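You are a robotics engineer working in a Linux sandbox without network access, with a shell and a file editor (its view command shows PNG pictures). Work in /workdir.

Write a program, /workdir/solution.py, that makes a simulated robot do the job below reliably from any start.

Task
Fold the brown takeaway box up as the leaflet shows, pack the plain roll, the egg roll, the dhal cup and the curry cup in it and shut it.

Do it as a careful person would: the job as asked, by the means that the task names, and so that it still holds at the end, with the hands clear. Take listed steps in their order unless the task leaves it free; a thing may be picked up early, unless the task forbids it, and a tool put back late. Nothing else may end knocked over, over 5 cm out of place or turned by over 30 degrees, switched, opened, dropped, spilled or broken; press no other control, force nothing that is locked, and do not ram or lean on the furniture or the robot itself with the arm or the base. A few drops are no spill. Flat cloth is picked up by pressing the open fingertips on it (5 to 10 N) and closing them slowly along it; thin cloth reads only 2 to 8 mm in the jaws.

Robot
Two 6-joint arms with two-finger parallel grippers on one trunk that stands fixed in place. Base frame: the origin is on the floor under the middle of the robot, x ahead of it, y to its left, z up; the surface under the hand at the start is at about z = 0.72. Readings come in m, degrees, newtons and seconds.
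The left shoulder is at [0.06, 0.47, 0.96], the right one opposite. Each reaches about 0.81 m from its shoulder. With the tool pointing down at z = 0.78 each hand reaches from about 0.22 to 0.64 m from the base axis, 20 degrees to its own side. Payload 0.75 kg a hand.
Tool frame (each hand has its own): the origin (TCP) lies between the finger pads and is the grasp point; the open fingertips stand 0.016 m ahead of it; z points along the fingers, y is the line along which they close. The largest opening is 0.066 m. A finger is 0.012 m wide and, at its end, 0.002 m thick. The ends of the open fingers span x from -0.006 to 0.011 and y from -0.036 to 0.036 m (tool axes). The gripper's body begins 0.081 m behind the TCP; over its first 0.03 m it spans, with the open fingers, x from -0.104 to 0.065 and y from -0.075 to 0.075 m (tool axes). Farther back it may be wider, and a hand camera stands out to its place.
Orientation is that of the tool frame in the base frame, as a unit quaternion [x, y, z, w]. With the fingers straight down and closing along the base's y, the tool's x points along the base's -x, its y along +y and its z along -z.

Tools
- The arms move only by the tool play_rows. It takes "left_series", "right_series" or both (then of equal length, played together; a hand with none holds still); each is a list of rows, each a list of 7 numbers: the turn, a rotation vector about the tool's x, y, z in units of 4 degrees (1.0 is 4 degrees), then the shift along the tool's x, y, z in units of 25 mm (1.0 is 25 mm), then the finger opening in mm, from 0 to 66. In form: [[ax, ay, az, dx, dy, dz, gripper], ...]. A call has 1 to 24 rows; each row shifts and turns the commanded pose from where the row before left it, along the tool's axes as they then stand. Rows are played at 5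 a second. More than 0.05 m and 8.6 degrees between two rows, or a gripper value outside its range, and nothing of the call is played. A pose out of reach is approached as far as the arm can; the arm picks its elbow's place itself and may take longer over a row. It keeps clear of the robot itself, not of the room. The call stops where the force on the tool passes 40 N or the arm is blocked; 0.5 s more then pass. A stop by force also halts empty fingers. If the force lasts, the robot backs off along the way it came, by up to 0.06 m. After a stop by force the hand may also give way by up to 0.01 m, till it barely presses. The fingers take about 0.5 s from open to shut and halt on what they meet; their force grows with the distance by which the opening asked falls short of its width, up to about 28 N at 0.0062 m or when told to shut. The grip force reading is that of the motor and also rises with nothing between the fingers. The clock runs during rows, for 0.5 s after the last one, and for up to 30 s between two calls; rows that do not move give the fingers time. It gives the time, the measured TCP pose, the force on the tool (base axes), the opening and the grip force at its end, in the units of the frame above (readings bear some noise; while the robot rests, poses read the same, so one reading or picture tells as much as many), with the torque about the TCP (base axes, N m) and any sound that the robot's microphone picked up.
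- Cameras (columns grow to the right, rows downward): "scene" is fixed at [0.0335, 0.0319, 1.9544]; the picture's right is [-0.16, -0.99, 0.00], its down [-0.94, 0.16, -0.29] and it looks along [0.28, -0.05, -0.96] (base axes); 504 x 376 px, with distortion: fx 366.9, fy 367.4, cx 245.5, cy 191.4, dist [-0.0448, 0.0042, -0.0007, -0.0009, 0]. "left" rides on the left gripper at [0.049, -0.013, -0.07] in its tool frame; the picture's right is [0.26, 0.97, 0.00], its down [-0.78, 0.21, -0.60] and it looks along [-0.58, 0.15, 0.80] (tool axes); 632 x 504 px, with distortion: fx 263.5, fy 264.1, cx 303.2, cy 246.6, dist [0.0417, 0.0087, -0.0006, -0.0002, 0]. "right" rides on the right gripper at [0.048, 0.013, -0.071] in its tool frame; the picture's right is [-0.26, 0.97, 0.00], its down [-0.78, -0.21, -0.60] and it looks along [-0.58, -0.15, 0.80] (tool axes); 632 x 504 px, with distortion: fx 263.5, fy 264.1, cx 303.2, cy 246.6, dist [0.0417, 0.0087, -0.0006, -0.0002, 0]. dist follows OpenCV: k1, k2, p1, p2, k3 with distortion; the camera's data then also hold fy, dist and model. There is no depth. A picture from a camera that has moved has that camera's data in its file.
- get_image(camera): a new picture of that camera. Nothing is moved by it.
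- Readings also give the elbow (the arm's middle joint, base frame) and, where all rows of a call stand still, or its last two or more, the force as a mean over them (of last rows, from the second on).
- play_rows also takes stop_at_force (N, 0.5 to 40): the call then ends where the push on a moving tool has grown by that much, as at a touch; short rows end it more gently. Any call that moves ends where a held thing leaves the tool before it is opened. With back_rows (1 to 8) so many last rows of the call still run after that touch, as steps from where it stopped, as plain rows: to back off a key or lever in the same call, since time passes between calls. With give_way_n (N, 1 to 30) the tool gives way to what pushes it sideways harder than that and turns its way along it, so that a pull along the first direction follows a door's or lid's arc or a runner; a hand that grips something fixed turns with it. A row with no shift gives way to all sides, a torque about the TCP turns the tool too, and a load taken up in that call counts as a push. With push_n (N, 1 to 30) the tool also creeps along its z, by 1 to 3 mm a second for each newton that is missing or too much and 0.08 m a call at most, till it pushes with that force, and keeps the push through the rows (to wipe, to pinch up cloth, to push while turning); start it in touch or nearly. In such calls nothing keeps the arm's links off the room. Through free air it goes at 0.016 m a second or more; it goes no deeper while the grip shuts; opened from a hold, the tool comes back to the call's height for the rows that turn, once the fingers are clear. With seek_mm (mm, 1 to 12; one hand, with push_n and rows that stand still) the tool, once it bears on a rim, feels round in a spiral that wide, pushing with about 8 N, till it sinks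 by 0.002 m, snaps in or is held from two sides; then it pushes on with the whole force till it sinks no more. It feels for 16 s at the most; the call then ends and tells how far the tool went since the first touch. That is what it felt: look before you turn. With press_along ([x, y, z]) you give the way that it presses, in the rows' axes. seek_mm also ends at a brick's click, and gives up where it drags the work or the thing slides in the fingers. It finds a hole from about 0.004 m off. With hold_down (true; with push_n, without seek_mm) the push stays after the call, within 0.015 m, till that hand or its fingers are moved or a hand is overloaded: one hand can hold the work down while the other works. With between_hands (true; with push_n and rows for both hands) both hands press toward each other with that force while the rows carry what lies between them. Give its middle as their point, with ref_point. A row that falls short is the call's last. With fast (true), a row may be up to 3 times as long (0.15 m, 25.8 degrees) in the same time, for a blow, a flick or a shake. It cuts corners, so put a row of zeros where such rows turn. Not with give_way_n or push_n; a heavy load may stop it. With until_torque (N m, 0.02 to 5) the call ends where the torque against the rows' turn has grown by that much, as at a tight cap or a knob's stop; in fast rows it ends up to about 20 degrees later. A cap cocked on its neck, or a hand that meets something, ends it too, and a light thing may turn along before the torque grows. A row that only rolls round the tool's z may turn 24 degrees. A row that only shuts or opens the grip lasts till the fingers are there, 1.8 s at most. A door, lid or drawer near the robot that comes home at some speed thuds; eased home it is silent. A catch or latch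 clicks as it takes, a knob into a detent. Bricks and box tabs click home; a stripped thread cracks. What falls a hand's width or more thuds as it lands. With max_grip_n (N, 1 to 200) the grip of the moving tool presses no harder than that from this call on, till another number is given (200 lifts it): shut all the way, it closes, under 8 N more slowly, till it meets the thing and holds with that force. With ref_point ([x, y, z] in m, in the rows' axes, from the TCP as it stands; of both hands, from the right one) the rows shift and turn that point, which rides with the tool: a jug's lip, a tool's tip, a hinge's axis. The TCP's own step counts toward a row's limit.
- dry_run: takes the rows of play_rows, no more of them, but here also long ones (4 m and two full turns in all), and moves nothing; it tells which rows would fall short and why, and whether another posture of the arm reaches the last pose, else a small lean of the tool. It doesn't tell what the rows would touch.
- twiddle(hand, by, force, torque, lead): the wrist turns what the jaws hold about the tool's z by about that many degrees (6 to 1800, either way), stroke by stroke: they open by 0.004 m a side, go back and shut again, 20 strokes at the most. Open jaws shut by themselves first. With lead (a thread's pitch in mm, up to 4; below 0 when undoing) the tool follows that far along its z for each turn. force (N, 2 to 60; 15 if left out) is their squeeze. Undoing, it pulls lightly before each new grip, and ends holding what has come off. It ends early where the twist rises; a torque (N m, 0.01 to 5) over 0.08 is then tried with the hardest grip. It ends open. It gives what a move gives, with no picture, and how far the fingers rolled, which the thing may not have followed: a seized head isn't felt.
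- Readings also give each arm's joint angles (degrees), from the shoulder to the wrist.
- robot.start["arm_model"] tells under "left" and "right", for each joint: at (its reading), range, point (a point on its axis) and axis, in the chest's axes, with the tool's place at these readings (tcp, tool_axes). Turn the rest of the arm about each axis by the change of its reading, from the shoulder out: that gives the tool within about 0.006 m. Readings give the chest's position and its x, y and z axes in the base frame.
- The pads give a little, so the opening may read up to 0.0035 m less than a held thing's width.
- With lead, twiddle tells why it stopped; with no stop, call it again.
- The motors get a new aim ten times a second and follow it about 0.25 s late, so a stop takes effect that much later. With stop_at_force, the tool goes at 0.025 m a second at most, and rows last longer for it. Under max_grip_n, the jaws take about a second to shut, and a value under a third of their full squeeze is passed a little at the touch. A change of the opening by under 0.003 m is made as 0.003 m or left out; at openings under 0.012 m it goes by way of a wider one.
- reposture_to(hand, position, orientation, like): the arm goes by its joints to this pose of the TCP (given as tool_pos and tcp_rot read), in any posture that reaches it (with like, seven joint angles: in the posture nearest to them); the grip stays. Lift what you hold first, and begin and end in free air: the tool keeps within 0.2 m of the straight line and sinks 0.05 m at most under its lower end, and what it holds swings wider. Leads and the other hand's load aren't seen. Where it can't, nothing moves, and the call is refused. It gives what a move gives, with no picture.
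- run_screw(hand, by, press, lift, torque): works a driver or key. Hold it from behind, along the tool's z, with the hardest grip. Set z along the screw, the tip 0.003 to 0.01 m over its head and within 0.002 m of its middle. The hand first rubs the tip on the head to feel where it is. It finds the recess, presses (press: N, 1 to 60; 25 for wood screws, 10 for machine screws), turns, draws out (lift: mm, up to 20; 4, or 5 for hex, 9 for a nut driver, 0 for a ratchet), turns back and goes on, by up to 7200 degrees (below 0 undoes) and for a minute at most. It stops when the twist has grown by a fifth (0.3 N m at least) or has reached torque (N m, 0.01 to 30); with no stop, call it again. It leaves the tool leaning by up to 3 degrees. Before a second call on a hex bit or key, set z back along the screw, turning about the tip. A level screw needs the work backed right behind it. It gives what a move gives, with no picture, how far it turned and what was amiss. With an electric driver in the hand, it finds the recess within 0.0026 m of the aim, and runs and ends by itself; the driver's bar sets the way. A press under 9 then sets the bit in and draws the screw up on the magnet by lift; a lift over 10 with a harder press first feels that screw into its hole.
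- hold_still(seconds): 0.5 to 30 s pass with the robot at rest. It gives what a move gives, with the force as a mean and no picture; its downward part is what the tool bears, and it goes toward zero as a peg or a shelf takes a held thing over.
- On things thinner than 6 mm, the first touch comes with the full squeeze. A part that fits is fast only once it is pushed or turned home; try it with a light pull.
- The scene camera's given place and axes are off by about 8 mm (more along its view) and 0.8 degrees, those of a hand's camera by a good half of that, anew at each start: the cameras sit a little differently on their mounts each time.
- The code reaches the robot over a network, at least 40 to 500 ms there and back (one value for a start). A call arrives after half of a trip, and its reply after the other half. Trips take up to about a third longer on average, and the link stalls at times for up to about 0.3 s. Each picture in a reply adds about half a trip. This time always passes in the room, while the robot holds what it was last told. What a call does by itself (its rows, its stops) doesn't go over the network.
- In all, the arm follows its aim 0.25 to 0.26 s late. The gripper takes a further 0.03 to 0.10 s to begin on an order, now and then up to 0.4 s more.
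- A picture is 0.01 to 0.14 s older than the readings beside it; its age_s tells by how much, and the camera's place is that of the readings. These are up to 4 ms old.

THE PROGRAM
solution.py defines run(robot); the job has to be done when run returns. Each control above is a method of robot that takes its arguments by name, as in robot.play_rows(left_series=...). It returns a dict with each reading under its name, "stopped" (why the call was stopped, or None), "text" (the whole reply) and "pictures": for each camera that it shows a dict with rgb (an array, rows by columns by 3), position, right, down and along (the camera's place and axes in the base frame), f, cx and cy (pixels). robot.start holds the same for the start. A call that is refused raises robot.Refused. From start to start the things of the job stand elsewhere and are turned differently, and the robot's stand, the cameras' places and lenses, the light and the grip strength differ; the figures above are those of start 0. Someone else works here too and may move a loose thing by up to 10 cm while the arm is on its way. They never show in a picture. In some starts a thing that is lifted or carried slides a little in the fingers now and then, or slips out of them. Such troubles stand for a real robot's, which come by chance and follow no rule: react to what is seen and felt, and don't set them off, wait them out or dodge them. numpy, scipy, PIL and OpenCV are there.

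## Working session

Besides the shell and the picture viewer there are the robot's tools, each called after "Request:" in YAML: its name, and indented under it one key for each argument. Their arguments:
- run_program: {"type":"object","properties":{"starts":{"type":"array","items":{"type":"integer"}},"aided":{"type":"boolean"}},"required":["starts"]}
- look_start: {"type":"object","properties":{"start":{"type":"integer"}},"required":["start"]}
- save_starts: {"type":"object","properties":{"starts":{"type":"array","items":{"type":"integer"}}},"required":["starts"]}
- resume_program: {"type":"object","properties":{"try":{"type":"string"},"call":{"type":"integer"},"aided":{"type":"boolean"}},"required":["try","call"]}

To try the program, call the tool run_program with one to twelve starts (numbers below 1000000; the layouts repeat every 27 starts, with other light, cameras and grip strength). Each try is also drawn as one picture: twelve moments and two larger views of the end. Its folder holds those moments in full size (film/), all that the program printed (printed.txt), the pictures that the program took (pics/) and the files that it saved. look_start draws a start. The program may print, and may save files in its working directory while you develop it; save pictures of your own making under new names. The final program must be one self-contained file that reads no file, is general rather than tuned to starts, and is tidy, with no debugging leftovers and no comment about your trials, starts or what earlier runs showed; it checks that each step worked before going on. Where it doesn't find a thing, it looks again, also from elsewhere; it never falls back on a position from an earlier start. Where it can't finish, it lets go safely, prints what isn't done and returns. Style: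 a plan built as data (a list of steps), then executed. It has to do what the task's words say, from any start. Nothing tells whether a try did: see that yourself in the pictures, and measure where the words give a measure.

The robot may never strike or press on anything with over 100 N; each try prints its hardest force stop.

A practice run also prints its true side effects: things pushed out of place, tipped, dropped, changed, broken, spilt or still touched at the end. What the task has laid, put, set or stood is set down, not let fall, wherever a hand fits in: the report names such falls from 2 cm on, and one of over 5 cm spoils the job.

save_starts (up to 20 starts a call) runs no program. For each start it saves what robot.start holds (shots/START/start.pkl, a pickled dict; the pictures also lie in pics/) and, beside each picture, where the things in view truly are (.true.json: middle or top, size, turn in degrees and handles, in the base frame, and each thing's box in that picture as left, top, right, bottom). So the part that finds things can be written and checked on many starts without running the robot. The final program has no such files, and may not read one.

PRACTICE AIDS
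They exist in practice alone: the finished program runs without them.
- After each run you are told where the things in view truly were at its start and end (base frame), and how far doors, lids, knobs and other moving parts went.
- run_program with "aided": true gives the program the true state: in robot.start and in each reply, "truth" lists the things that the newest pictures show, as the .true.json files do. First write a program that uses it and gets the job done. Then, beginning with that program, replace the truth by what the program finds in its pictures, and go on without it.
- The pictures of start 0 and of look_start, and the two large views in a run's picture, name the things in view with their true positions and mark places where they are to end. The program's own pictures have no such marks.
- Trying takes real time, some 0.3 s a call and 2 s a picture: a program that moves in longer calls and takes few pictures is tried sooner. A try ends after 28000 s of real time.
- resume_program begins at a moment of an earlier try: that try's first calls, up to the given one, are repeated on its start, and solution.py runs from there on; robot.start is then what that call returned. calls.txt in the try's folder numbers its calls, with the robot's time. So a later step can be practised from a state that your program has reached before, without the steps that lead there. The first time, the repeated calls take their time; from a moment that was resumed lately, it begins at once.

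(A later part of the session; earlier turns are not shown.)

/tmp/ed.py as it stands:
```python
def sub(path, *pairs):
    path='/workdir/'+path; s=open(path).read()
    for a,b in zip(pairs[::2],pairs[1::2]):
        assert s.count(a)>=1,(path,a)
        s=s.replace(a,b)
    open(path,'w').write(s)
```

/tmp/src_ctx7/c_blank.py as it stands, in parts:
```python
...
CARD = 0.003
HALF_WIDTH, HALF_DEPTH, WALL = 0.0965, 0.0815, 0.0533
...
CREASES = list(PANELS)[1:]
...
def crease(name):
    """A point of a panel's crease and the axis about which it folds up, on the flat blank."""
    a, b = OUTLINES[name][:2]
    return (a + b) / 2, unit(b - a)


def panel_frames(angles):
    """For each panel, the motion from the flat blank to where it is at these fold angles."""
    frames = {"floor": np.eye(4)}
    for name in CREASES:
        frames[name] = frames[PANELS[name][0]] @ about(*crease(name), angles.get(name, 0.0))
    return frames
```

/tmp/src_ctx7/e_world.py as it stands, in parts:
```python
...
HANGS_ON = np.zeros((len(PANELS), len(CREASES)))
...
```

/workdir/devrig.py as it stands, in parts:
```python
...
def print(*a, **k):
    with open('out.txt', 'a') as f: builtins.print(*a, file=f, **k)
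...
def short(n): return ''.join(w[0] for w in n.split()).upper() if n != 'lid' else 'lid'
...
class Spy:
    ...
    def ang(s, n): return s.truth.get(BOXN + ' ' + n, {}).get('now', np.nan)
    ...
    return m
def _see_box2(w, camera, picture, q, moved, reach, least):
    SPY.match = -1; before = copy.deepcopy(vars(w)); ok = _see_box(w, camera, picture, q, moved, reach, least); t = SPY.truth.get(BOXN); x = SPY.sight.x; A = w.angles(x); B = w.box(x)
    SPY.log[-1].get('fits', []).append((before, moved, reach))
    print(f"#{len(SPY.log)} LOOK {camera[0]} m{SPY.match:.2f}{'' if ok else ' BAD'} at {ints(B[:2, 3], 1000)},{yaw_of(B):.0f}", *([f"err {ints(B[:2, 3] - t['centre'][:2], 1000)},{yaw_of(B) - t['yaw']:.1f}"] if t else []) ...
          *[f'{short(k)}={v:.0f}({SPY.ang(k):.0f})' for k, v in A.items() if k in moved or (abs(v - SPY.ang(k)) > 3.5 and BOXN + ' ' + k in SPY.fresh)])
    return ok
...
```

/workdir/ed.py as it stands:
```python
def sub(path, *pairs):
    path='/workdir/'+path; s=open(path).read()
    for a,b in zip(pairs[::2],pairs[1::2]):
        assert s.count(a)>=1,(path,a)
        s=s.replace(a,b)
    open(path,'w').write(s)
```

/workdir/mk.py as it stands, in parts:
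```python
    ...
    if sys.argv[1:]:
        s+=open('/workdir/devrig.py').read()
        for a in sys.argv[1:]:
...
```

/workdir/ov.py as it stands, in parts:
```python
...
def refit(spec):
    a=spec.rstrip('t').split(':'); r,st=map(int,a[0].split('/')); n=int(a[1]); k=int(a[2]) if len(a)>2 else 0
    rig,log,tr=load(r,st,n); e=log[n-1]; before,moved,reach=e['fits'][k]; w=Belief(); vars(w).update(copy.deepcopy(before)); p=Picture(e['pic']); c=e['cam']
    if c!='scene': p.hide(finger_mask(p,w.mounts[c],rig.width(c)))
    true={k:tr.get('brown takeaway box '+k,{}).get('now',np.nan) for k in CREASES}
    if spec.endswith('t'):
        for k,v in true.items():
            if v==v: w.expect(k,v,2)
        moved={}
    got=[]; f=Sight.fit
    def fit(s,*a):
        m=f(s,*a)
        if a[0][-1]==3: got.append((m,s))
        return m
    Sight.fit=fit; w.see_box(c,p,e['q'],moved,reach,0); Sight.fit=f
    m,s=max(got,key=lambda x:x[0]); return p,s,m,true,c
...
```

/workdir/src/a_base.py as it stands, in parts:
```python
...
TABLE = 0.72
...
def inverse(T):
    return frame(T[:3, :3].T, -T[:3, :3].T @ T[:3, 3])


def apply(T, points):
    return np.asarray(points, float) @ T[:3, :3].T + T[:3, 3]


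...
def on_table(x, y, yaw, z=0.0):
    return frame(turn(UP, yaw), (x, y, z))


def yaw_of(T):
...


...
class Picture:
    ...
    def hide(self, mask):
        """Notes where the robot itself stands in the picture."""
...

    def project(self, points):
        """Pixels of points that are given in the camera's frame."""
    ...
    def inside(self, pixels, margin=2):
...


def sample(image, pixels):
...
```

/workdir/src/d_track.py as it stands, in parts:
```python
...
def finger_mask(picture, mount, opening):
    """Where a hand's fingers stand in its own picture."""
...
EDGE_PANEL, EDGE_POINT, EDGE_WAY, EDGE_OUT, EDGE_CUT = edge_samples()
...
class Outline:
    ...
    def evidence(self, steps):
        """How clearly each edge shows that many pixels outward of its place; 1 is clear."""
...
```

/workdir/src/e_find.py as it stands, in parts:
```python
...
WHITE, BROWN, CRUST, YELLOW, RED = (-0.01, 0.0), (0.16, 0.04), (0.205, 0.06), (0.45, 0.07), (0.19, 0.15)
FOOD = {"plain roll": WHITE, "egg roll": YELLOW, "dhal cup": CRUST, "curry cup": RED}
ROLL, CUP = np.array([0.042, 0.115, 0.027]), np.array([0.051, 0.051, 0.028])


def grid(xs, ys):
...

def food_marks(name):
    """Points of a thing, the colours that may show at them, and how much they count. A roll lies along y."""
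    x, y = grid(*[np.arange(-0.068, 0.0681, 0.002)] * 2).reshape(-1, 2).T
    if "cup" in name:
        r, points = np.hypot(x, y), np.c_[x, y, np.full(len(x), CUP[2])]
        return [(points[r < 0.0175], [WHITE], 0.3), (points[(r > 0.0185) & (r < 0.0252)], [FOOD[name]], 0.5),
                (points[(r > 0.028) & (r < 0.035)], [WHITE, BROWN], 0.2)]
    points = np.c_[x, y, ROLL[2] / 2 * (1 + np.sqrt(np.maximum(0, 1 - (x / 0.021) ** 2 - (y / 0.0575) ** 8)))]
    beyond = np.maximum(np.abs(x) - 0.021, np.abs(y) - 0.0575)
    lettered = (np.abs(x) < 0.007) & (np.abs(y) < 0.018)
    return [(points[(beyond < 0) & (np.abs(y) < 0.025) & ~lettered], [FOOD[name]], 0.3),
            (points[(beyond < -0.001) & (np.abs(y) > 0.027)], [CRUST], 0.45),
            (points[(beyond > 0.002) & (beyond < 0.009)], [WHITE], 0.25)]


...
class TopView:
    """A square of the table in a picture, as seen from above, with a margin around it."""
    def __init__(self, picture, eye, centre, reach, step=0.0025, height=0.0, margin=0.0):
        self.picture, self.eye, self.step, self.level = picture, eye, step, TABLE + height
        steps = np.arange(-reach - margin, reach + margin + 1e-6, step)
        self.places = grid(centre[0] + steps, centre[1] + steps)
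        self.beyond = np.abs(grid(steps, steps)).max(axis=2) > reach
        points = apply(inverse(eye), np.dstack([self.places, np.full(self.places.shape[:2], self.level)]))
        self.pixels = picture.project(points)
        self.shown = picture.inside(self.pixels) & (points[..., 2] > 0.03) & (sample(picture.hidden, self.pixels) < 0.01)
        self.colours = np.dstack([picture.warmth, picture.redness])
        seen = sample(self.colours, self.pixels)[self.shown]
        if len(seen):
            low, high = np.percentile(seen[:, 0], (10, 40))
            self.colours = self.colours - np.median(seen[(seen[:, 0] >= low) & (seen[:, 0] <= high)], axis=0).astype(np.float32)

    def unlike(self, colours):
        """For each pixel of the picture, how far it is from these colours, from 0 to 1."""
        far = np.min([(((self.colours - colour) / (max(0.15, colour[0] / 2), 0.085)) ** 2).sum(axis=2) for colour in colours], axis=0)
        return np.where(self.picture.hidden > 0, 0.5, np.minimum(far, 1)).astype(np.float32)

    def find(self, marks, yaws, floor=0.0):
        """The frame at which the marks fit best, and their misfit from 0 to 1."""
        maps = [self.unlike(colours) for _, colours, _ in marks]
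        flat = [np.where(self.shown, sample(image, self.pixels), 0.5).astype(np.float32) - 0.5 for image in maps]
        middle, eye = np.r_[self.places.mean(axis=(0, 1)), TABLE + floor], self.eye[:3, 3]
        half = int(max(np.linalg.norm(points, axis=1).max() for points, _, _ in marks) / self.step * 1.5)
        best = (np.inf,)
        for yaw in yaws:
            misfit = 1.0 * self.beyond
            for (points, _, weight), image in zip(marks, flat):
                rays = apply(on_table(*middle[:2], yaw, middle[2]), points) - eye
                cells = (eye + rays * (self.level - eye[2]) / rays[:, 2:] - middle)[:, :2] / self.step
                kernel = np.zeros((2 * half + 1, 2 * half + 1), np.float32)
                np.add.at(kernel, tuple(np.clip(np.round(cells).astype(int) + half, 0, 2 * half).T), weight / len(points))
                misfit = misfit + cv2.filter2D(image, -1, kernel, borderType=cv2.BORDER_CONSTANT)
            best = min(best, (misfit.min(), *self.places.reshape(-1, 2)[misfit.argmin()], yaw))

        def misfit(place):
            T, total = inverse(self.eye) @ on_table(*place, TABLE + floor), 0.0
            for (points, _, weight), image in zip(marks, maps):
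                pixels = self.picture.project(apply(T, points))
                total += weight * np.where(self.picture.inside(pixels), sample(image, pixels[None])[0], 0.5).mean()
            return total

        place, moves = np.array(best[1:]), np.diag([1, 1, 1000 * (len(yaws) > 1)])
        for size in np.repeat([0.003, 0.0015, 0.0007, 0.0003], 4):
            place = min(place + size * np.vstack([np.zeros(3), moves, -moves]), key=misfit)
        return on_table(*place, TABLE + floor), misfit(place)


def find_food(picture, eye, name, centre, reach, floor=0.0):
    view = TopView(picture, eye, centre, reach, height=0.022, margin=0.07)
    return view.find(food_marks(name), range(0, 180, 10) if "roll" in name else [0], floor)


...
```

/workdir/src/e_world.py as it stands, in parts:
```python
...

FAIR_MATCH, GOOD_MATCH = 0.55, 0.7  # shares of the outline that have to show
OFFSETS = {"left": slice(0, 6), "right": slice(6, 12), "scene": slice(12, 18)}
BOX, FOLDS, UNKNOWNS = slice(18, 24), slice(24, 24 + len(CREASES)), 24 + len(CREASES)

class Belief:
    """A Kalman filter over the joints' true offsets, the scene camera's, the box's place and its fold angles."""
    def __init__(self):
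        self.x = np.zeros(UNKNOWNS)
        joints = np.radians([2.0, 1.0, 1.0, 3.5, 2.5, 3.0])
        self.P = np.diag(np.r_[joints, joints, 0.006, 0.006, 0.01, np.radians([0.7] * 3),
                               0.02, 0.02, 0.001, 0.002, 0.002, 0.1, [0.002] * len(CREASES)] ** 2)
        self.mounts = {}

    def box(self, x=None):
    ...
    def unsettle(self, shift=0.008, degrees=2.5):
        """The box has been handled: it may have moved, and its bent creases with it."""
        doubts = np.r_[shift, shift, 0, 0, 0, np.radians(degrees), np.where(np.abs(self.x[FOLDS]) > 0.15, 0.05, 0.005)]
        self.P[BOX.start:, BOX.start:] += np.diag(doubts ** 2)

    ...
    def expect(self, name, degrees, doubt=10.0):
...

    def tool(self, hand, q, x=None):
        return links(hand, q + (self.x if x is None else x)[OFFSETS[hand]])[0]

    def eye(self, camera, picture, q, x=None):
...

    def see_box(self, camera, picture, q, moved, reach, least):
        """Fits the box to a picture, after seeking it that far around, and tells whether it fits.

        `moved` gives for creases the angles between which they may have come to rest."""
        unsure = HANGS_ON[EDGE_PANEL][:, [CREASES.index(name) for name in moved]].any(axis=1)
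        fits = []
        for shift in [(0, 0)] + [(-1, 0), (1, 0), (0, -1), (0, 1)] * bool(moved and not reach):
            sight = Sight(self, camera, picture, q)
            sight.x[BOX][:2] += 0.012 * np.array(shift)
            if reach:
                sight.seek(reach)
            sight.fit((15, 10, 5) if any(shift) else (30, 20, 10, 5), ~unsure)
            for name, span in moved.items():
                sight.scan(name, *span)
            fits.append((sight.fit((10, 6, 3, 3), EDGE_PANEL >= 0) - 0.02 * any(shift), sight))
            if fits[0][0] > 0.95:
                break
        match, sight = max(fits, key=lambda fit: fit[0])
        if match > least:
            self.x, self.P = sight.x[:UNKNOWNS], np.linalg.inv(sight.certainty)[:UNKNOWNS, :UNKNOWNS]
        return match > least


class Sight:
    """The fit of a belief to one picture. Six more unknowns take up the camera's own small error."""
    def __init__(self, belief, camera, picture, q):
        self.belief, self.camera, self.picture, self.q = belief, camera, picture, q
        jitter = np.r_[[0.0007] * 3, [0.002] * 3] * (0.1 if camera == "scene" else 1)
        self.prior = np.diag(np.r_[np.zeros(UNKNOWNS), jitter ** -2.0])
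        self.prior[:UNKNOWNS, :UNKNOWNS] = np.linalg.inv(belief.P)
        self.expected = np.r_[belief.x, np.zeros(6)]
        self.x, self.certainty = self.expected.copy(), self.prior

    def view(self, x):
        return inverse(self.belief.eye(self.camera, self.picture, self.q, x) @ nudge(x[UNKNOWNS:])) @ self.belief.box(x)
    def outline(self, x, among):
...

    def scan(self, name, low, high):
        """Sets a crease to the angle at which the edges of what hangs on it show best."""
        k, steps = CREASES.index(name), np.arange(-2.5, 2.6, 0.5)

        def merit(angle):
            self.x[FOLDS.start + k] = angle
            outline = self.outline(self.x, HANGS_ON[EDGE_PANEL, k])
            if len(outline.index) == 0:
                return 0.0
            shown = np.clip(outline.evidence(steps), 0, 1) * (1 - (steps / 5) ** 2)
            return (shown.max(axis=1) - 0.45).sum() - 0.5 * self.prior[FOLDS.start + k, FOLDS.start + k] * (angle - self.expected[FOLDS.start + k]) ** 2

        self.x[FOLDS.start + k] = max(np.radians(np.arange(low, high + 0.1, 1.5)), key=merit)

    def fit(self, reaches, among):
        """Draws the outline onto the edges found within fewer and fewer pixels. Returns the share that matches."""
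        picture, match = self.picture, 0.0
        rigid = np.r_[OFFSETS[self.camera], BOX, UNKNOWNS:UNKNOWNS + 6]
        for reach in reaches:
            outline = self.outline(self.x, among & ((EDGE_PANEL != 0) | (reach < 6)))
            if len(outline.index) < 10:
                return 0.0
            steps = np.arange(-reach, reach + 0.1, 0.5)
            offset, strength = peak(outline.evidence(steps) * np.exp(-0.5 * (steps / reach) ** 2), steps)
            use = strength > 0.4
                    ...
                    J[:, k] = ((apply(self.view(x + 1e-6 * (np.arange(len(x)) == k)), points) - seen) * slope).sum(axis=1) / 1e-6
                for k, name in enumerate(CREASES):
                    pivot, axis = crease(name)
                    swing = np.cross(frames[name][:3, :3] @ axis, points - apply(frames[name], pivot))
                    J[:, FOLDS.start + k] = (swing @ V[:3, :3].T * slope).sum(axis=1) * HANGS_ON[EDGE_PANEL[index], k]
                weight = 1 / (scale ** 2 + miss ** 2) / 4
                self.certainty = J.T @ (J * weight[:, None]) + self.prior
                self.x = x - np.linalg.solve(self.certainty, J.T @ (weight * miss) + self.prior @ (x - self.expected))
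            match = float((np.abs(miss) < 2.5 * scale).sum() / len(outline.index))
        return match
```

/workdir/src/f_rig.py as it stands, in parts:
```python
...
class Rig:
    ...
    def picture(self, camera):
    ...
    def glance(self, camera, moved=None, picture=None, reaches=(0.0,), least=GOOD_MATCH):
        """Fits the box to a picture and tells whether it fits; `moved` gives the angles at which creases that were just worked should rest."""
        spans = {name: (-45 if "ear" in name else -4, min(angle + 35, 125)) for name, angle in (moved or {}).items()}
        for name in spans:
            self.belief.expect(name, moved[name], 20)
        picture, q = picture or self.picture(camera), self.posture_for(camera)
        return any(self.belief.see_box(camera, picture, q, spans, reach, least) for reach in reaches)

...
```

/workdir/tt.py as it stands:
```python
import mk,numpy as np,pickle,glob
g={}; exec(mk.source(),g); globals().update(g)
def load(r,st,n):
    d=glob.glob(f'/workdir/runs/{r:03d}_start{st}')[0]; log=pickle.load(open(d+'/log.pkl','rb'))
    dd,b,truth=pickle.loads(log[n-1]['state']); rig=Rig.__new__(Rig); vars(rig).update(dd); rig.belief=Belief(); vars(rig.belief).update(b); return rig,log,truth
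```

View /workdir/v/a.png

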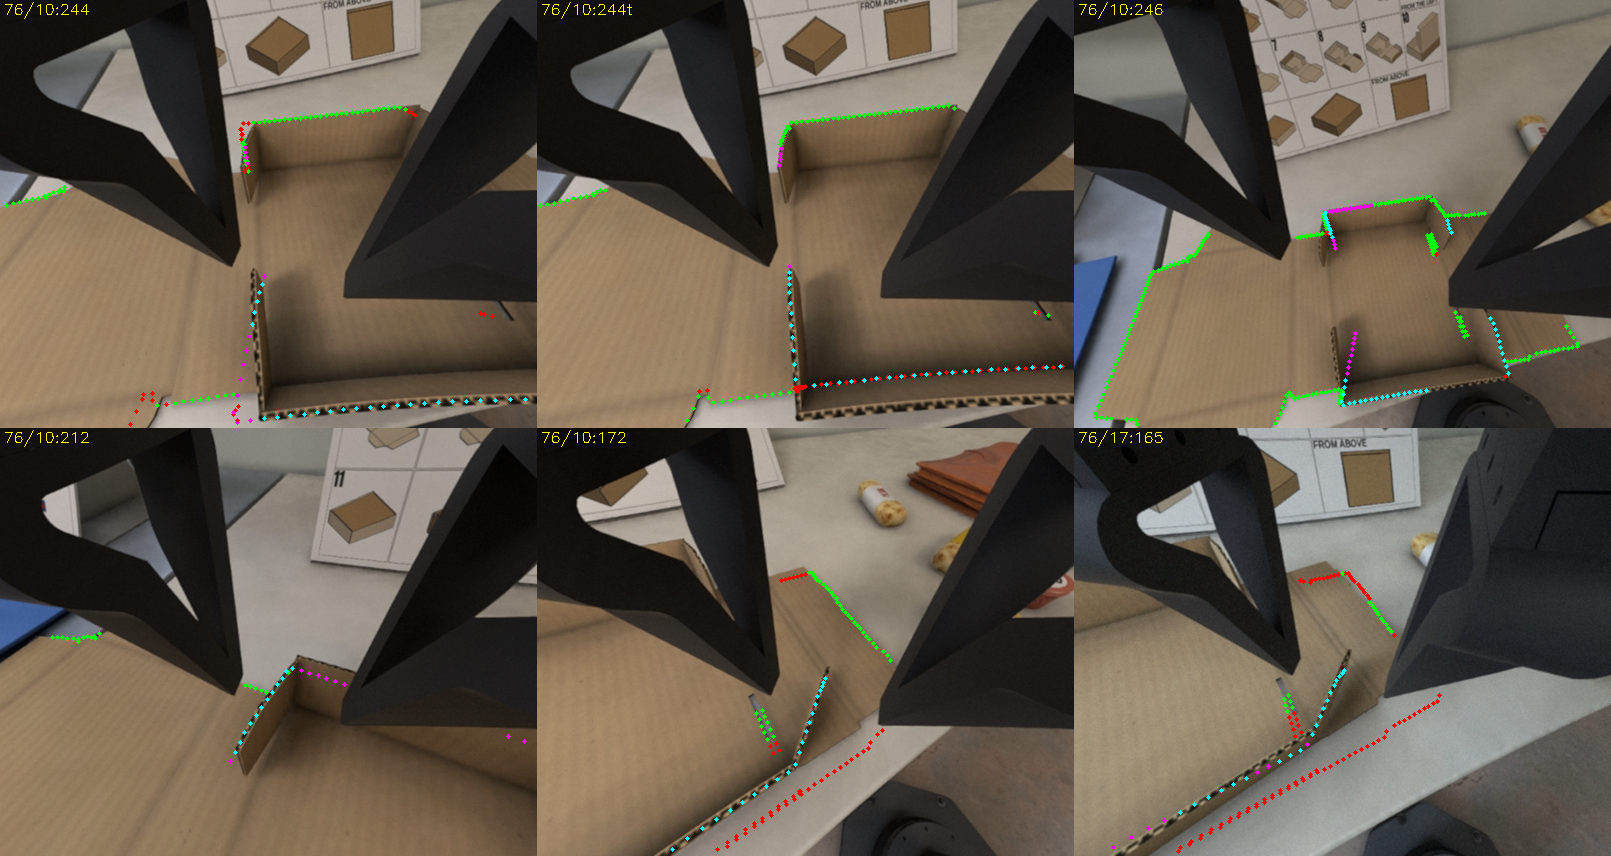

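```bash
cd /workdir; cat > a_.py <<'E'
import glob,re
tot=0
for d in sorted(glob.glob('runs/076*')):
    step=0; out=[]; seen={}
    for l in open(d+'/out.txt'):
        m=re.match(r'== (\d+)',l)
        if m: step=int(m.group(1))
        if 'LOOK' in l and 'BAD' not in l:
            tot+=1; bad=[(k,int(a),int(b)) for k,a,b in re.findall(r'(\w+)=(-?\d+)\((-?\d+)\)',l) if abs(int(a)-int(b))>6 and abs(seen.get(k,999)-(int(a)-int(b)))>4]
            for k,a,b in bad: seen[k]=a-b
            if bad: out.append(f"s{step}{l.split()[0]}{l.split()[2]}{l.split()[3][1:]}:"+','.join(f'{k}{a}({b})' for k,a,b in bad))
    print(d[9:],' '.join(out))
print(tot)
E
python3 a_.py
```

```text
start0 s13#300l0.75:RS96(83) s13#329l0.98:LS77(92),RFE86(98) s14#359l0.86:WT75(82) s15#401l0.85:RLW-2(6)
start10 s1#65l0.90:LFE0(-7),LBE0(-7) s8#214l0.84:RBE101(80) s9#234l0.80:RBE96(80) s9#246l0.83:LBE112(87) s10#253l0.87:RBE100(79)
start13 s6#137l0.81:RS89(81) s13#291l0.97:LS85(92),RFE86(98) s18#431l0.97:WT61(80) s18#436l0.99:WT54(80) s19#448l0.85:WT41(76),lid0(12) s21#483s0.98:BW46(37)
start17 s1#72l0.97:RBE0(-12) s4#123l0.95:RBE-20(-12) s13#310l0.95:LS82(92),RFE81(90) s16#381l0.90:LFE99(90),WT73(81) s18#456l0.89:WT61(81) s19#464l0.74:FW83(90),WT55(81) s19#473l0.79:WT44(82),IW107(97) s21#501l0.71:WT37(82)
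start2 s13#289l0.99:LS83(92),RFE85(98) s18#426l0.90:WT61(80) s18#431l0.89:WT56(81) s19#443l0.83:WT40(74),lid-1(11) s21#451s0.59:BW46(36)
start21 s13#283l0.98:LS83(92),RFE83(97) s18#432l0.91:WT60(80) s18#437l0.90:WT54(80) s19#449l0.83:WT41(79),lid0(7)
start25 s8#220l0.95:RBE102(92) s11#274l0.85:FW29(40) s13#321l0.95:LS81(92),RFE83(97) s15#351l0.88:RLW-1(6) s16#383l0.93:RFE83(90),WT72(81) s18#458l0.80:WT56(80) s18#463l0.76:WT51(81) s19#466l0.69:RS81(89),LFE83(90) s19#475l0.84:WT38(82),IW107(97)
start5 s13#292l0.97:LS81(92),RFE83(96) s15#345l0.85:RLW7(15) s18#445l0.90:FW83(90),WT62(81) s18#450l0.93:WT55(81) s19#453l0.89:WT50(81) s19#462l0.92:WT38(79),lid0(9) s21#483s0.92:LF59(52)
635
```

```bash
cd /workdir; cat > a_.py <<'E'
from ed import sub
sub('src/e_world.py','''        self.mounts = {}
''','''        self.mounts, self.held = {}, np.zeros(len(CREASES), bool)
''','''        doubts = np.r_[shift, shift, 0, 0, 0, np.radians(degrees), np.where(np.abs(self.x[FOLDS]) > 0.15, 0.05, 0.005)]''',
'''        doubts = np.r_[shift, shift, 0, 0, 0, np.radians(degrees), np.where(np.abs(self.x[FOLDS]) > 0.15, 0.035, 0.005) * ~self.held]''',
'''    def tool(self, hand, q, x=None):''','''    def lock(self, angles):
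        """The tabs hold these creases from now on."""
        for name, degrees in angles.items():
            self.expect(name, degrees, 0.5)
            self.held[CREASES.index(name)] = True

    def tool(self, hand, q, x=None):''',
'''    def see_box(self, camera, picture, q, moved, reach, least):
        """Fits the box to a picture, after seeking it that far around, and tells whether it fits.

        `moved` gives for creases the angles between which they may have come to rest."""
''','''    def see_box(self, camera, picture, q, reach, least):
        """Fits the box to a picture, after seeking it that far around, and tells whether it fits."""
        angles, moved = self.angles(), {name: self.doubt(name) for name in CREASES if self.doubt(name) > UNSURE}
''','''            for name, span in moved.items():
                sight.scan(name, *span)
''','''            for name in moved:
                sight.scan(name)
''','''np.linalg.inv(sight.certainty)[:UNKNOWNS, :UNKNOWNS]
''','''np.linalg.inv(sight.certainty)[:UNKNOWNS, :UNKNOWNS]
            for name, doubt in moved.items():
                if not sight.shows(name):
                    self.expect(name, angles[name], doubt)
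''','''    def scan(self, name, low, high):''','''    def scan(self, name):''',
'''        k, steps = CREASES.index(name), np.arange(-2.5, 2.6, 0.5)
''','''        k, steps = CREASES.index(name), np.arange(-2.5, 2.6, 0.5)
        expected, doubt = np.degrees(self.expected[FOLDS.start + k]), self.belief.doubt(name)
        low, high = (-45, 97) if "ear" in name else (-4, 125)
''','''            self.x[FOLDS.start + k] = angle
''','''            self.x[FOLDS.start + k] = np.radians(angle)
''','''0.5 * self.prior[FOLDS.start + k, FOLDS.start + k] * (angle - self.expected[FOLDS.start + k]) ** 2''','''min(0.5 * ((angle - expected) / doubt) ** 2, 12)''',
'''max(np.radians(np.arange(low, high + 0.1, 1.5)), key=merit)
''','''np.radians(max(np.arange(low, min(high, expected + 35), 1.5), key=merit))

    def shows(self, name):
        """Whether enough of what hangs on a crease was matched to tell its angle."""
        sought, matched = (HANGS_ON[EDGE_PANEL[index], CREASES.index(name)].sum() for index in (self.sought, self.matched))
        return matched >= max(5, 0.55 * sought)
''','''            match = float((np.abs(miss) < 2.5 * scale).sum() / len(outline.index))
        return match''','''            self.sought, self.matched = outline.index, index[np.abs(miss) < 2.5 * scale]
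        return len(self.matched) / len(self.sought)''','picture, match = self.picture, 0.0','picture = self.picture',
'''self.expected.copy(), self.prior
''','''self.expected.copy(), self.prior
        self.sought = self.matched = np.zeros(0, int)
''','''has to show
''' if 0 else '''have to show
''','''have to show
UNSURE = 5.0  # a crease whose angle is in doubt by more degrees is sought anew
''')
sub('src/f_rig.py','''        spans = {name: (-45 if "ear" in name else -4, min(angle + 35, 125)) for name, angle in (moved or {}).items()}
        for name in spans:
            self.belief.expect(name, moved[name], 20)
''','''        for name, angle in (moved or {}).items():
            self.belief.expect(name, angle, 20 if abs(angle - self.belief.angles()[name]) > 6 else 7)
''','picture, q, spans, reach, least','picture, q, reach, least')
E
cp -r src old/src76; python3 a_.py
cat > bench.py <<'E'
"""bench.py part parts lo hi runs... : refits logged looks that had moved creases"""
import sys,copy,time,os
os.environ['OMP_NUM_THREADS']='1'
from tt import *
cv2.setNumThreads(1)
part,parts,lo,hi=map(int,sys.argv[1:5]); N=dict(all=0,bad=0,unseen=0,wrong=0,pose=0); t0=time.time()
for d in [d for r in sys.argv[5:] for d in sorted(glob.glob(f'runs/{int(r):03d}_*'))][part::parts]:
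    log=pickle.load(open(d+'/log.pkl','rb')); out=[]; off=None
    for n,e in enumerate(log):
        if e['kind']!='pic' or not e['fits'] or e['cam']!='left': continue
        dd,b,tr=pickle.loads(e['state']); before,moved,reach=e['fits'][0]; c=e['cam']; tb=tr['brown takeaway box']
        if not moved or not lo<=e['step']<=hi:
            off=b['x'][18:20]-tb['centre'][:2]; continue
        w=Belief(); vars(w).update(copy.deepcopy(before)); p=Picture(e['pic']); p.hide(finger_mask(p,w.mounts[c],dd['reading'][c+'_width']))
        for k in moved:
            if 'side' in k and any('ear' in j for j in moved) and e['step']>5: w.expect(k,w.angles()[k],7)
        ok=any(w.see_box(c,p,e['q'],r,0.55 if reach>.05 else 0.7) for r in ((reach,) if reach else (0,.04))); N['all']+=1; tag=f"{n+1}{'o'*(reach>0)}"
        if not ok: N['bad']+=1; out.append(tag+'B'); continue
        for k in moved:
            t=tr.get('brown takeaway box '+k,{}).get('now',np.nan); a=w.angles()[k]; s=''.join(x[0] for x in k.split()).upper()
            if w.doubt(k)>4: N['unseen']+=1; out.append(f'{tag}?{s}')
            elif abs(a-t)>6: N['wrong']+=1; out.append(f'{tag}!{s}{a:.0f}({t:.0f})')
        err=np.linalg.norm(w.box()[:2,3]-tb['centre'][:2]-off)
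        if err>.006: N['pose']+=1; out.append(f'{tag}P{1000*err:.0f}')
    print(d[5:],*out,flush=True)
print(N,'%.0fs'%(time.time()-t0))
E
cat > b2.sh <<'E'
python3 bench.py 0 2 "$@" > /tmp/b0.txt 2>&1 & python3 bench.py 1 2 "$@" > /tmp/b1.txt 2>&1; wait; cat /tmp/b0.txt /tmp/b1.txt
E
bash b2.sh 6 11 76
```

```text
076_start0 145B 282?FW
076_start13 137!RS87(81) 148P8 254?FW
076_start2
076_start25 217B 274?FW
{'all': 57, 'bad': 2, 'unseen': 3, 'wrong': 1, 'pose': 1} 148s
076_start10 214o!RBE101(80) 244B 246o?LBE
076_start17
076_start21 126B 158B 246?FW
076_start5 165B 254?FW
{'all': 56, 'bad': 4, 'unseen': 3, 'wrong': 1, 'pose': 0} 124s
```

```bash
cd /workdir; python3 - <<'E'
from ed import sub
sub('ov.py',"        moved={}\n","        moved={}\n    for k in moved:\n        if 'side' in k and len(moved)>1: w.expect(k,w.angles()[k],7)\n","e['q'],moved,reach,0)","e['q'],reach,0)")
sub('devrig.py',"def _see_box2(w, camera, picture, q, moved, reach, least):\n    SPY.match = -1;","def _see_box2(w, camera, picture, q, reach, least):\n    moved = [k for k in CREASES if w.doubt(k) > UNSURE]; SPY.match = -1;","picture, q, moved, reach, least); t","picture, q, reach, least); t","f'{short(k)}={v:.0f}({SPY.ang(k):.0f})'","f'{short(k)}={v:.0f}({SPY.ang(k):.0f}){chr(63) * int(ok and w.doubt(k) > 4)}'")
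E
python3 ov.py 3 0.8 76/10:214 76/0:145 76/25:217 76/21:126 76/21:158 76/5:165
```

```text
76/10:214 m0.84 244 right front ear=83(86) right back ear=101(80) left back ear=-1(-7)
76/0:145 m0.29 77 right front ear=44(34)
76/25:217 m0.63 101 right back ear=81(92)
76/21:126 m0.25 76 right front ear=41(33) left front ear=0(-3) left back ear=-0(-3)
76/21:158 m0.22 125 left side=87(83) left front ear=53(36)
76/5:165 m0.26 123 left side=85(80) left front ear=48(39) left back ear=-1(-6)
```

View /workdir/v/a.png

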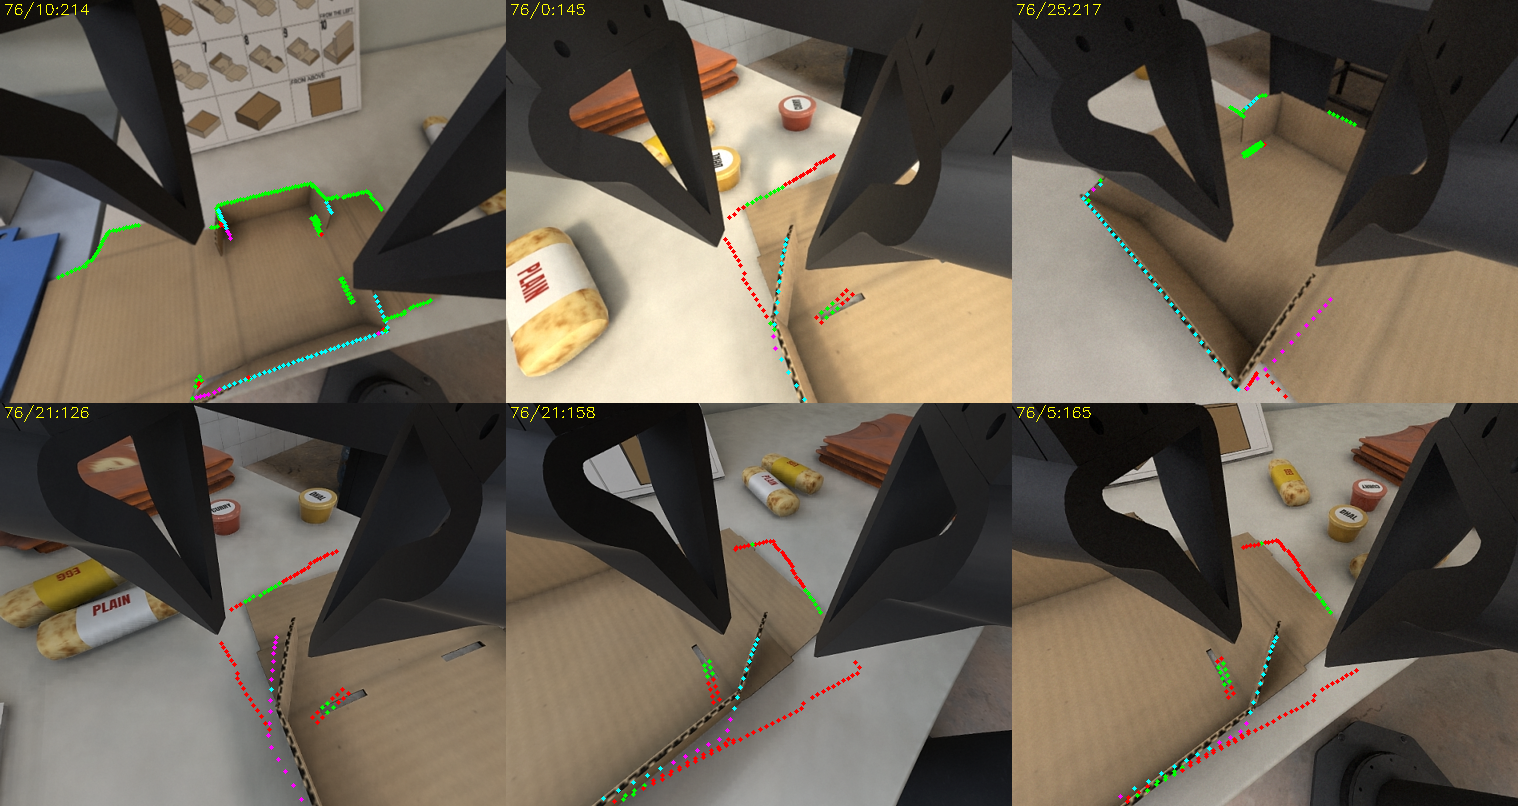

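```bash
cd /workdir; cat > a_.py <<'E'
from ov import *
p,s,m,true,c=refit('76/25:217'); k=CREASES.index('right back ear'); print(np.degrees(s.expected[FOLDS.start+k]),s.belief.doubt('right back ear'))
for a in range(78,104,3):
    s.x[FOLDS.start+k]=np.radians(a); o=s.outline(s.x,HANGS_ON[EDGE_PANEL,k]); ev=np.clip(o.evidence(np.arange(-2.5,2.6,.5)),0,1).max(axis=1)
    print(a,len(ev),o.fluted.sum(),np.round(ev[o.fluted].sum(),1),np.round(ev[~o.fluted].sum(),1),np.round((ev-.45).sum(),1))
E
python3 a_.py
```

```text
81.28 20.0
78 12 12 0.7 0.0 -4.7
81 12 12 0.8 0.0 -4.6
84 12 12 0.7 0.0 -4.7
87 12 12 1.7 0.0 -3.7
90 12 12 2.3 0.0 -3.1
93 21 12 2.4 0.3 -6.8
96 21 12 8.3 0.3 -0.8
99 21 12 7.7 0.3 -1.5
102 21 12 5.7 0.3 -3.5
```

```bash
cd /workdir; cat > a_.py <<'E'
from ed import sub
sub('src/e_world.py','(-45, 97)','(-45, 103)',
'''        sought, matched = (HANGS_ON[EDGE_PANEL[index], CREASES.index(name)].sum() for index in (self.sought, self.matched))
        return matched >= max(5, 0.55 * sought)''','''        sought, matched = (HANGS_ON[EDGE_PANEL[index], CREASES.index(name)].sum() for index in (self.sought, self.matched))
        near = "ear" not in name or np.linalg.norm(apply(self.view(self.x) @ panel_frames(self.belief.angles())[name], crease(name)[0])) < 0.22
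        return near and matched >= max(5, 0.55 * sought)''','''"""Whether enough of what hangs on a crease was matched to tell its angle."""''','''"""Whether enough of what hangs on a crease was matched to tell its angle. An ear shows only from near by."""''')
sub('src/e_find.py','''def food_marks(name):
    """Points of a thing, the colours that may show at them, and how much they count. A roll lies along y."""''','''def food_marks(name, ground):
    """Points of a thing on ground of that colour, the colours that may show at them, and how much they count. A roll lies along y."""''',
'''(points[(r > 0.028) & (r < 0.035)], [WHITE, BROWN], 0.2)''','''(points[(r > 0.028) & (r < 0.035)], [ground, BROWN], 0.2)''','''(beyond < 0.009)], [WHITE], 0.25)''','''(beyond < 0.009)], [ground], 0.25)''',
'''        points = apply(inverse(eye), np.dstack([self.places, np.full(self.places.shape[:2], self.level)]))
        self.pixels = picture.project(points)
        self.shown = picture.inside(self.pixels) & (points[..., 2] > 0.03) & (sample(picture.hidden, self.pixels) < 0.01)
        self.colours = np.dstack([picture.warmth, picture.redness])
        seen = sample(self.colours, self.pixels)[self.shown]
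''','''        self.pixels, self.shown = self.trace(self.places)
        self.colours, self.bright = np.dstack([picture.warmth, picture.redness]), None
        pixels, shown = self.trace(grid(np.arange(0.3, 0.7, 0.005), np.arange(-0.22, 0.55, 0.005)))
        seen = sample(self.colours, pixels)[shown]
''','''    def unlike(self, colours):
        """For each pixel of the picture, how far it is from these colours, from 0 to 1."""
        far = np.min([(((self.colours - colour) / (max(0.15, colour[0] / 2), 0.085)) ** 2).sum(axis=2) for colour in colours], axis=0)
        return np.where(self.picture.hidden > 0, 0.5, np.minimum(far, 1)).astype(np.float32)
''','''    def trace(self, places):
        """The pixels of these places, and which of them show."""
        points = apply(inverse(self.eye), np.dstack([places, np.full(places.shape[:2], self.level)]))
        pixels = self.picture.project(points)
        return pixels, self.picture.inside(pixels) & (points[..., 2] > 0.03) & (sample(self.picture.hidden, pixels) < 0.01)

    def unlike(self, colours):
        """For each pixel of the picture, how far it is from these colours, from 0 to 1."""
        def far(colour):
            shade = 0 if self.bright is None or colour not in (BROWN, CRUST) else self.bright - (colour == CRUST)
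            return (((self.colours - colour) / (max(0.15, colour[0] / 2), 0.085)) ** 2).sum(axis=2) + shade ** 2

        return np.where(self.picture.hidden > 0, 0.5, np.minimum(np.min([far(colour) for colour in colours], axis=0), 1)).astype(np.float32)
''','''def find_food(picture, eye, name, centre, reach, floor=0.0):
    view = TopView(picture, eye, centre, reach, height=0.022, margin=0.07)
    return view.find(food_marks(name), range(0, 180, 10) if "roll" in name else [0], floor)
''','''def find_food(picture, eye, name, centre, reach, box):
    """Where a thing shows best that near a place, on the table or in the box, and its misfit."""
    view, yaws = TopView(picture, eye, centre, reach, height=0.022, margin=0.07), range(0, 180, 10) if "roll" in name else [0]
    outside = (np.abs((view.places - box[:2, 3]) @ box[:2, :2]) - (HALF_WIDTH, HALF_DEPTH)).max(axis=2)
    beyond, found = view.beyond | (view.places[..., 0] > FARTHEST), [(box, 1.0)]
    view.beyond = beyond | (outside < 0.015)
    if not view.beyond.all():
        found.append(view.find(food_marks(name, WHITE), yaws))
    view.beyond, floor = beyond | (outside > -0.015), view.shown & (outside < -0.01)
    if floor.any() and not view.beyond.all():  # in the box, crust differs from card only by its brightness
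        dim = np.percentile(sample(picture.grey, view.pixels)[floor], 25)
        view.bright = np.clip(np.log((picture.grey + 5) / (dim + 5)) / 0.4 - 0.5, 0, 1)
        found.append(view.find(food_marks(name, BROWN), yaws, CARD))
    return min(found, key=lambda fit: fit[1])
''','''np.array([0.051, 0.051, 0.028])
''','''np.array([0.051, 0.051, 0.028])
FARTHEST = 0.67  # no hand reaches things that lie farther ahead
''')
E
python3 a_.py; cat > fb.py <<'E'
"""fb.py runs : refits logged food pictures"""
import sys,re
from tt import *
for d in [d for r in sys.argv[1:] for d in sorted(glob.glob(f'runs/{int(r):03d}_*'))]:
    log=pickle.load(open(d+'/log.pkl','rb')); ns=sorted({int(m) for m in re.findall(r'#(\d+) FOOD',open(d+'/out.txt').read())})
    for n in ns:
        e=log[n-1]; dd,b,tr=pickle.loads(e['state']); w=Belief(); vars(w).update(b); c=e['cam']; p=Picture(e['pic'])
        if e['step']<20 : continue
        if c!='scene': p.hide(finger_mask(p,w.mounts[c],dd['reading'][c+'_width']))
        out=''; wide='seek' in e['tag']
        for name in FOOD if wide else re.findall(rf'#{n} FOOD (\w+ \w+)',open(d+'/out.txt').read())[:1]:
            t=tr[name]; T,m=find_food(p,w.eye(c,p,e['q']),name,(0.45,0.1) if wide else np.add(t['centre'][:2],.01),0.32 if wide else 0.11,w.box())
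            out+=' %s%s %.2f %d,%d,%d'%(name[0],'*'*(t['centre'][2]>.7355),m,*((T[:2,3]-t['centre'][:2])*1000),((yaw_of(T)-t['yaw']+90)%180-90)*('roll' in name))
        print(d[14:],n,c[0],out,end=' |' if not wide else '\n')
E
python3 fb.py 76
```

```text
13 450 s  p 0.12 3,6,0 e 0.21 3,9,-1 d 0.22 3,5,0 c 0.37 3,8,0
13 452 r  p 0.16 2,6,0 e 0.19 3,5,0 d 0.20 1,5,0 c 0.12 1,5,0
13 456 l  p 0.18 12,7,0 |13 465 l  p 0.23 11,6,1 |13 468 l  p 0.11 3,6,0 |13 478 l  p* 0.17 1,4,1 |13 484 s  p* 0.26 1,5,0 e 0.21 3,9,-1 d 0.22 3,5,0 c 0.38 3,8,0
13 486 r  p* 0.32 67,-95,61 e 0.18 3,6,0 d 0.28 0,5,0 c 0.12 0,6,0
13 489 l  p* 0.16 2,5,2 |17 475 s  p 0.15 2,-6,0 e 0.22 2,-5,-1 d 0.14 2,-4,0 c 0.23 1,-5,0
17 478 r  p 0.13 1,-2,0 |17 492 s  p 0.13 3,-5,0 e 0.21 2,-5,-1 d 0.14 2,-4,0 c 0.24 1,-5,0
17 495 l  p 0.13 2,-6,-1 |17 505 l  p* 0.19 1,-8,0 |2 445 s  p 0.23 -2,15,6 e 0.29 -3,13,0 d 0.34 0,-3,0 c 0.44 23,383,0
2 447 r  p 0.23 9,2,0 e 0.26 9,0,0 d 0.09 6,0,0 c 0.10 5,1,0
2 452 s  p 0.23 -2,15,5 e 0.29 -3,14,0 d 0.33 0,-4,0 c 0.44 23,383,0
2 454 r  p 0.22 8,2,0 e 0.26 8,0,0 d 0.09 5,0,0 c 0.10 5,1,0
21 451 s  p 0.12 0,5,0 e 0.18 1,6,0 d 0.09 0,1,0 c 0.14 1,3,0
21 454 l  p 0.21 9,6,1 |21 463 l  p 0.23 7,6,1 |21 466 l  p 0.12 -1,4,2 |21 478 s  p* 0.31 190,-16,-69 e 0.17 1,6,1 d 0.09 0,1,0 c 0.15 1,3,0
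25 477 s  p 0.11 2,5,0 e 0.18 2,5,0 d 0.11 1,3,0 c 0.19 2,5,0
25 480 r  p 0.22 5,7,1 |25 489 r  p 0.24 3,8,-1 |25 494 l  p 0.12 1,5,0 |25 504 l  p* 0.18 0,7,0 |25 510 s  p* 0.25 1,4,0 e 0.18 2,5,0 d 0.11 1,3,0 c 0.19 2,5,0
5 464 s  p 0.10 1,0,0 e 0.17 2,-1,0 d 0.15 1,0,0 c 0.24 0,0,0
5 466 l  p 0.12 4,-3,0 |5 476 l  p* 0.20 5,-2,0 |5 478 l  p* 0.31 8,0,-2 |5 484 s  p* 0.30 59,-247,77 e 0.18 2,-1,0 d 0.15 1,0,0 c 0.24 0,0,0
```

```bash
cd /workdir; cat > a_.py <<'E'
from ed import sub
sub('src/e_find.py','''            (points[(beyond < -0.001) & (np.abs(y) > 0.027)], [CRUST], 0.45),
''','''            (points[(beyond < -0.001) & (y > 0.027)], [CRUST], 0.225), (points[(beyond < -0.001) & (y < -0.027)], [CRUST], 0.225),
''','''        def misfit(place):
            T, total = inverse(self.eye) @ on_table(*place, TABLE + floor), 0.0
            for (points, _, weight), image in zip(marks, maps):
                pixels = self.picture.project(apply(T, points))
                total += weight * np.where(self.picture.inside(pixels), sample(image, pixels[None])[0], 0.5).mean()
            return total
''','''        def misfits(place):
            T = inverse(self.eye) @ on_table(*place, TABLE + floor)
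            groups = [self.picture.project(apply(T, points)) for points, _, _ in marks]
            return [np.where(self.picture.inside(pixels), sample(image, pixels[None])[0], 0.5).mean() for pixels, image in zip(groups, maps)]

        def misfit(place):
            return np.dot(misfits(place), [weight for _, _, weight in marks])
''','''        return on_table(*place, TABLE + floor), misfit(place)''','''        global LAST; LAST[misfit(place)] = misfits(place)
        return on_table(*place, TABLE + floor), misfit(place)''','FARTHEST = ','LAST={}\nFARTHEST = ')
sub('fb.py',"('roll' in name))\n","('roll' in name))+str(np.round(np.array(g['LAST'][m])*100).astype(int))\n")
E
python3 a_.py; python3 fb.py 76 | grep -v "^2 45[24]"
```

```text
13 450 s  p 0.12 3,6,0[ 4 14 20 13] e 0.21 3,9,-1[12 11 14 46] d 0.22 3,5,0[ 9 31 21] c 0.37 3,8,0[23 51 27]
13 452 r  p 0.16 2,6,0[ 4 15 24 24] e 0.19 3,5,0[ 8 17 17 34] d 0.20 1,5,0[14 23 22] c 0.12 1,5,0[ 4 18 10]
13 456 l  p 0.18 12,7,0[ 2 30 14 29] |13 465 l  p 0.23 11,6,1[ 3 52 13 32] |13 468 l  p 0.11 3,6,0[ 2  9 24 12] |13 478 l  p* 0.17 1,4,1[ 2 24 25 22] |13 484 s  p* 0.26 1,5,0[ 3 43 48 17] e 0.21 3,9,-1[12 12 14 47] d 0.22 3,5,0[10 30 21] c 0.38 3,8,0[22 51 27]
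13 486 r  p* 0.32 67,-95,61[  1  18 100  19] e 0.18 3,6,0[ 8 18 17 33] d 0.28 0,5,0[31 28 23] c 0.12 0,6,0[ 4 18 10]
13 489 l  p* 0.16 2,5,2[ 2 26 19 20] |17 475 s  p 0.15 2,-6,0[ 7 14 17 23] e 0.22 2,-5,-1[ 9 17 17 46] d 0.14 2,-4,0[ 9 16 16] c 0.23 1,-5,0[18 25 27]
17 478 r  p 0.13 1,-2,0[ 5 11 24 16] |17 492 s  p 0.13 3,-5,0[ 5 14 13 24] e 0.21 2,-5,-1[ 9 18 16 45] d 0.14 2,-4,0[ 9 16 16] c 0.24 1,-5,0[17 29 24]
17 495 l  p 0.13 2,-6,-1[ 4 10 23 16] |17 505 l  p* 0.19 1,-8,0[ 1 29 28 24] |2 445 s  p 0.23 -2,15,6[ 6 21 29 37] e 0.29 -3,13,0[18 16 21 61] d 0.34 0,-3,0[18 42 35] c 0.44 23,383,0[50 51 20]
2 447 r  p 0.23 9,2,0[10 26 23 35] e 0.26 9,0,0[11 34 19 43] d 0.09 6,0,0[ 2 13  9] c 0.10 5,1,0[ 2 16  7]
21 451 s  p 0.12 0,5,0[ 4 14 16 16] e 0.18 1,6,0[ 7 19 15 31] d 0.09 0,1,0[ 6 13  5] c 0.14 1,3,0[11 16 14]
21 454 l  p 0.21 9,6,1[ 3 30 18 37] |21 463 l  p 0.23 7,6,1[ 2 52 14 32] |21 466 l  p 0.12 -1,4,2[ 2 16 21 11] |21 478 s  p* 0.31 190,-16,-69[  1 100  11  22] e 0.17 1,6,1[ 8 19 15 29] d 0.09 0,1,0[ 6 13  5] c 0.15 1,3,0[12 17 14]
25 477 s  p 0.11 2,5,0[ 3 15 16 13] e 0.18 2,5,0[ 9 18 14 35] d 0.11 1,3,0[ 8 13 12] c 0.19 2,5,0[14 21 20]
25 480 r  p 0.22 5,7,1[ 1 50  9 31] |25 489 r  p 0.24 3,8,-1[ 3 50 17 34] |25 494 l  p 0.12 1,5,0[ 2 10 29 13] |25 504 l  p* 0.18 0,7,0[ 2 22 28 24] |25 510 s  p* 0.25 1,4,0[ 3 38 48 18] e 0.18 2,5,0[ 8 18 15 34] d 0.11 1,3,0[ 8 13 12] c 0.19 2,5,0[15 20 20]
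5 464 s  p 0.10 1,0,0[ 3 16 16  9] e 0.17 2,-1,0[12 13 15 28] d 0.15 1,0,0[ 8 20 13] c 0.24 0,0,0[13 31 21]
5 466 l  p 0.12 4,-3,0[ 3 15 17 14] |5 476 l  p* 0.20 5,-2,0[ 5 25 29 24] |5 478 l  p* 0.31 8,0,-2[12 50 47 25] |5 484 s  p* 0.30 59,-247,77[ 6 84 12 27] e 0.18 2,-1,0[12 14 16 29] d 0.15 1,0,0[ 8 20 13] c 0.24 0,0,0[14 31 23]
```

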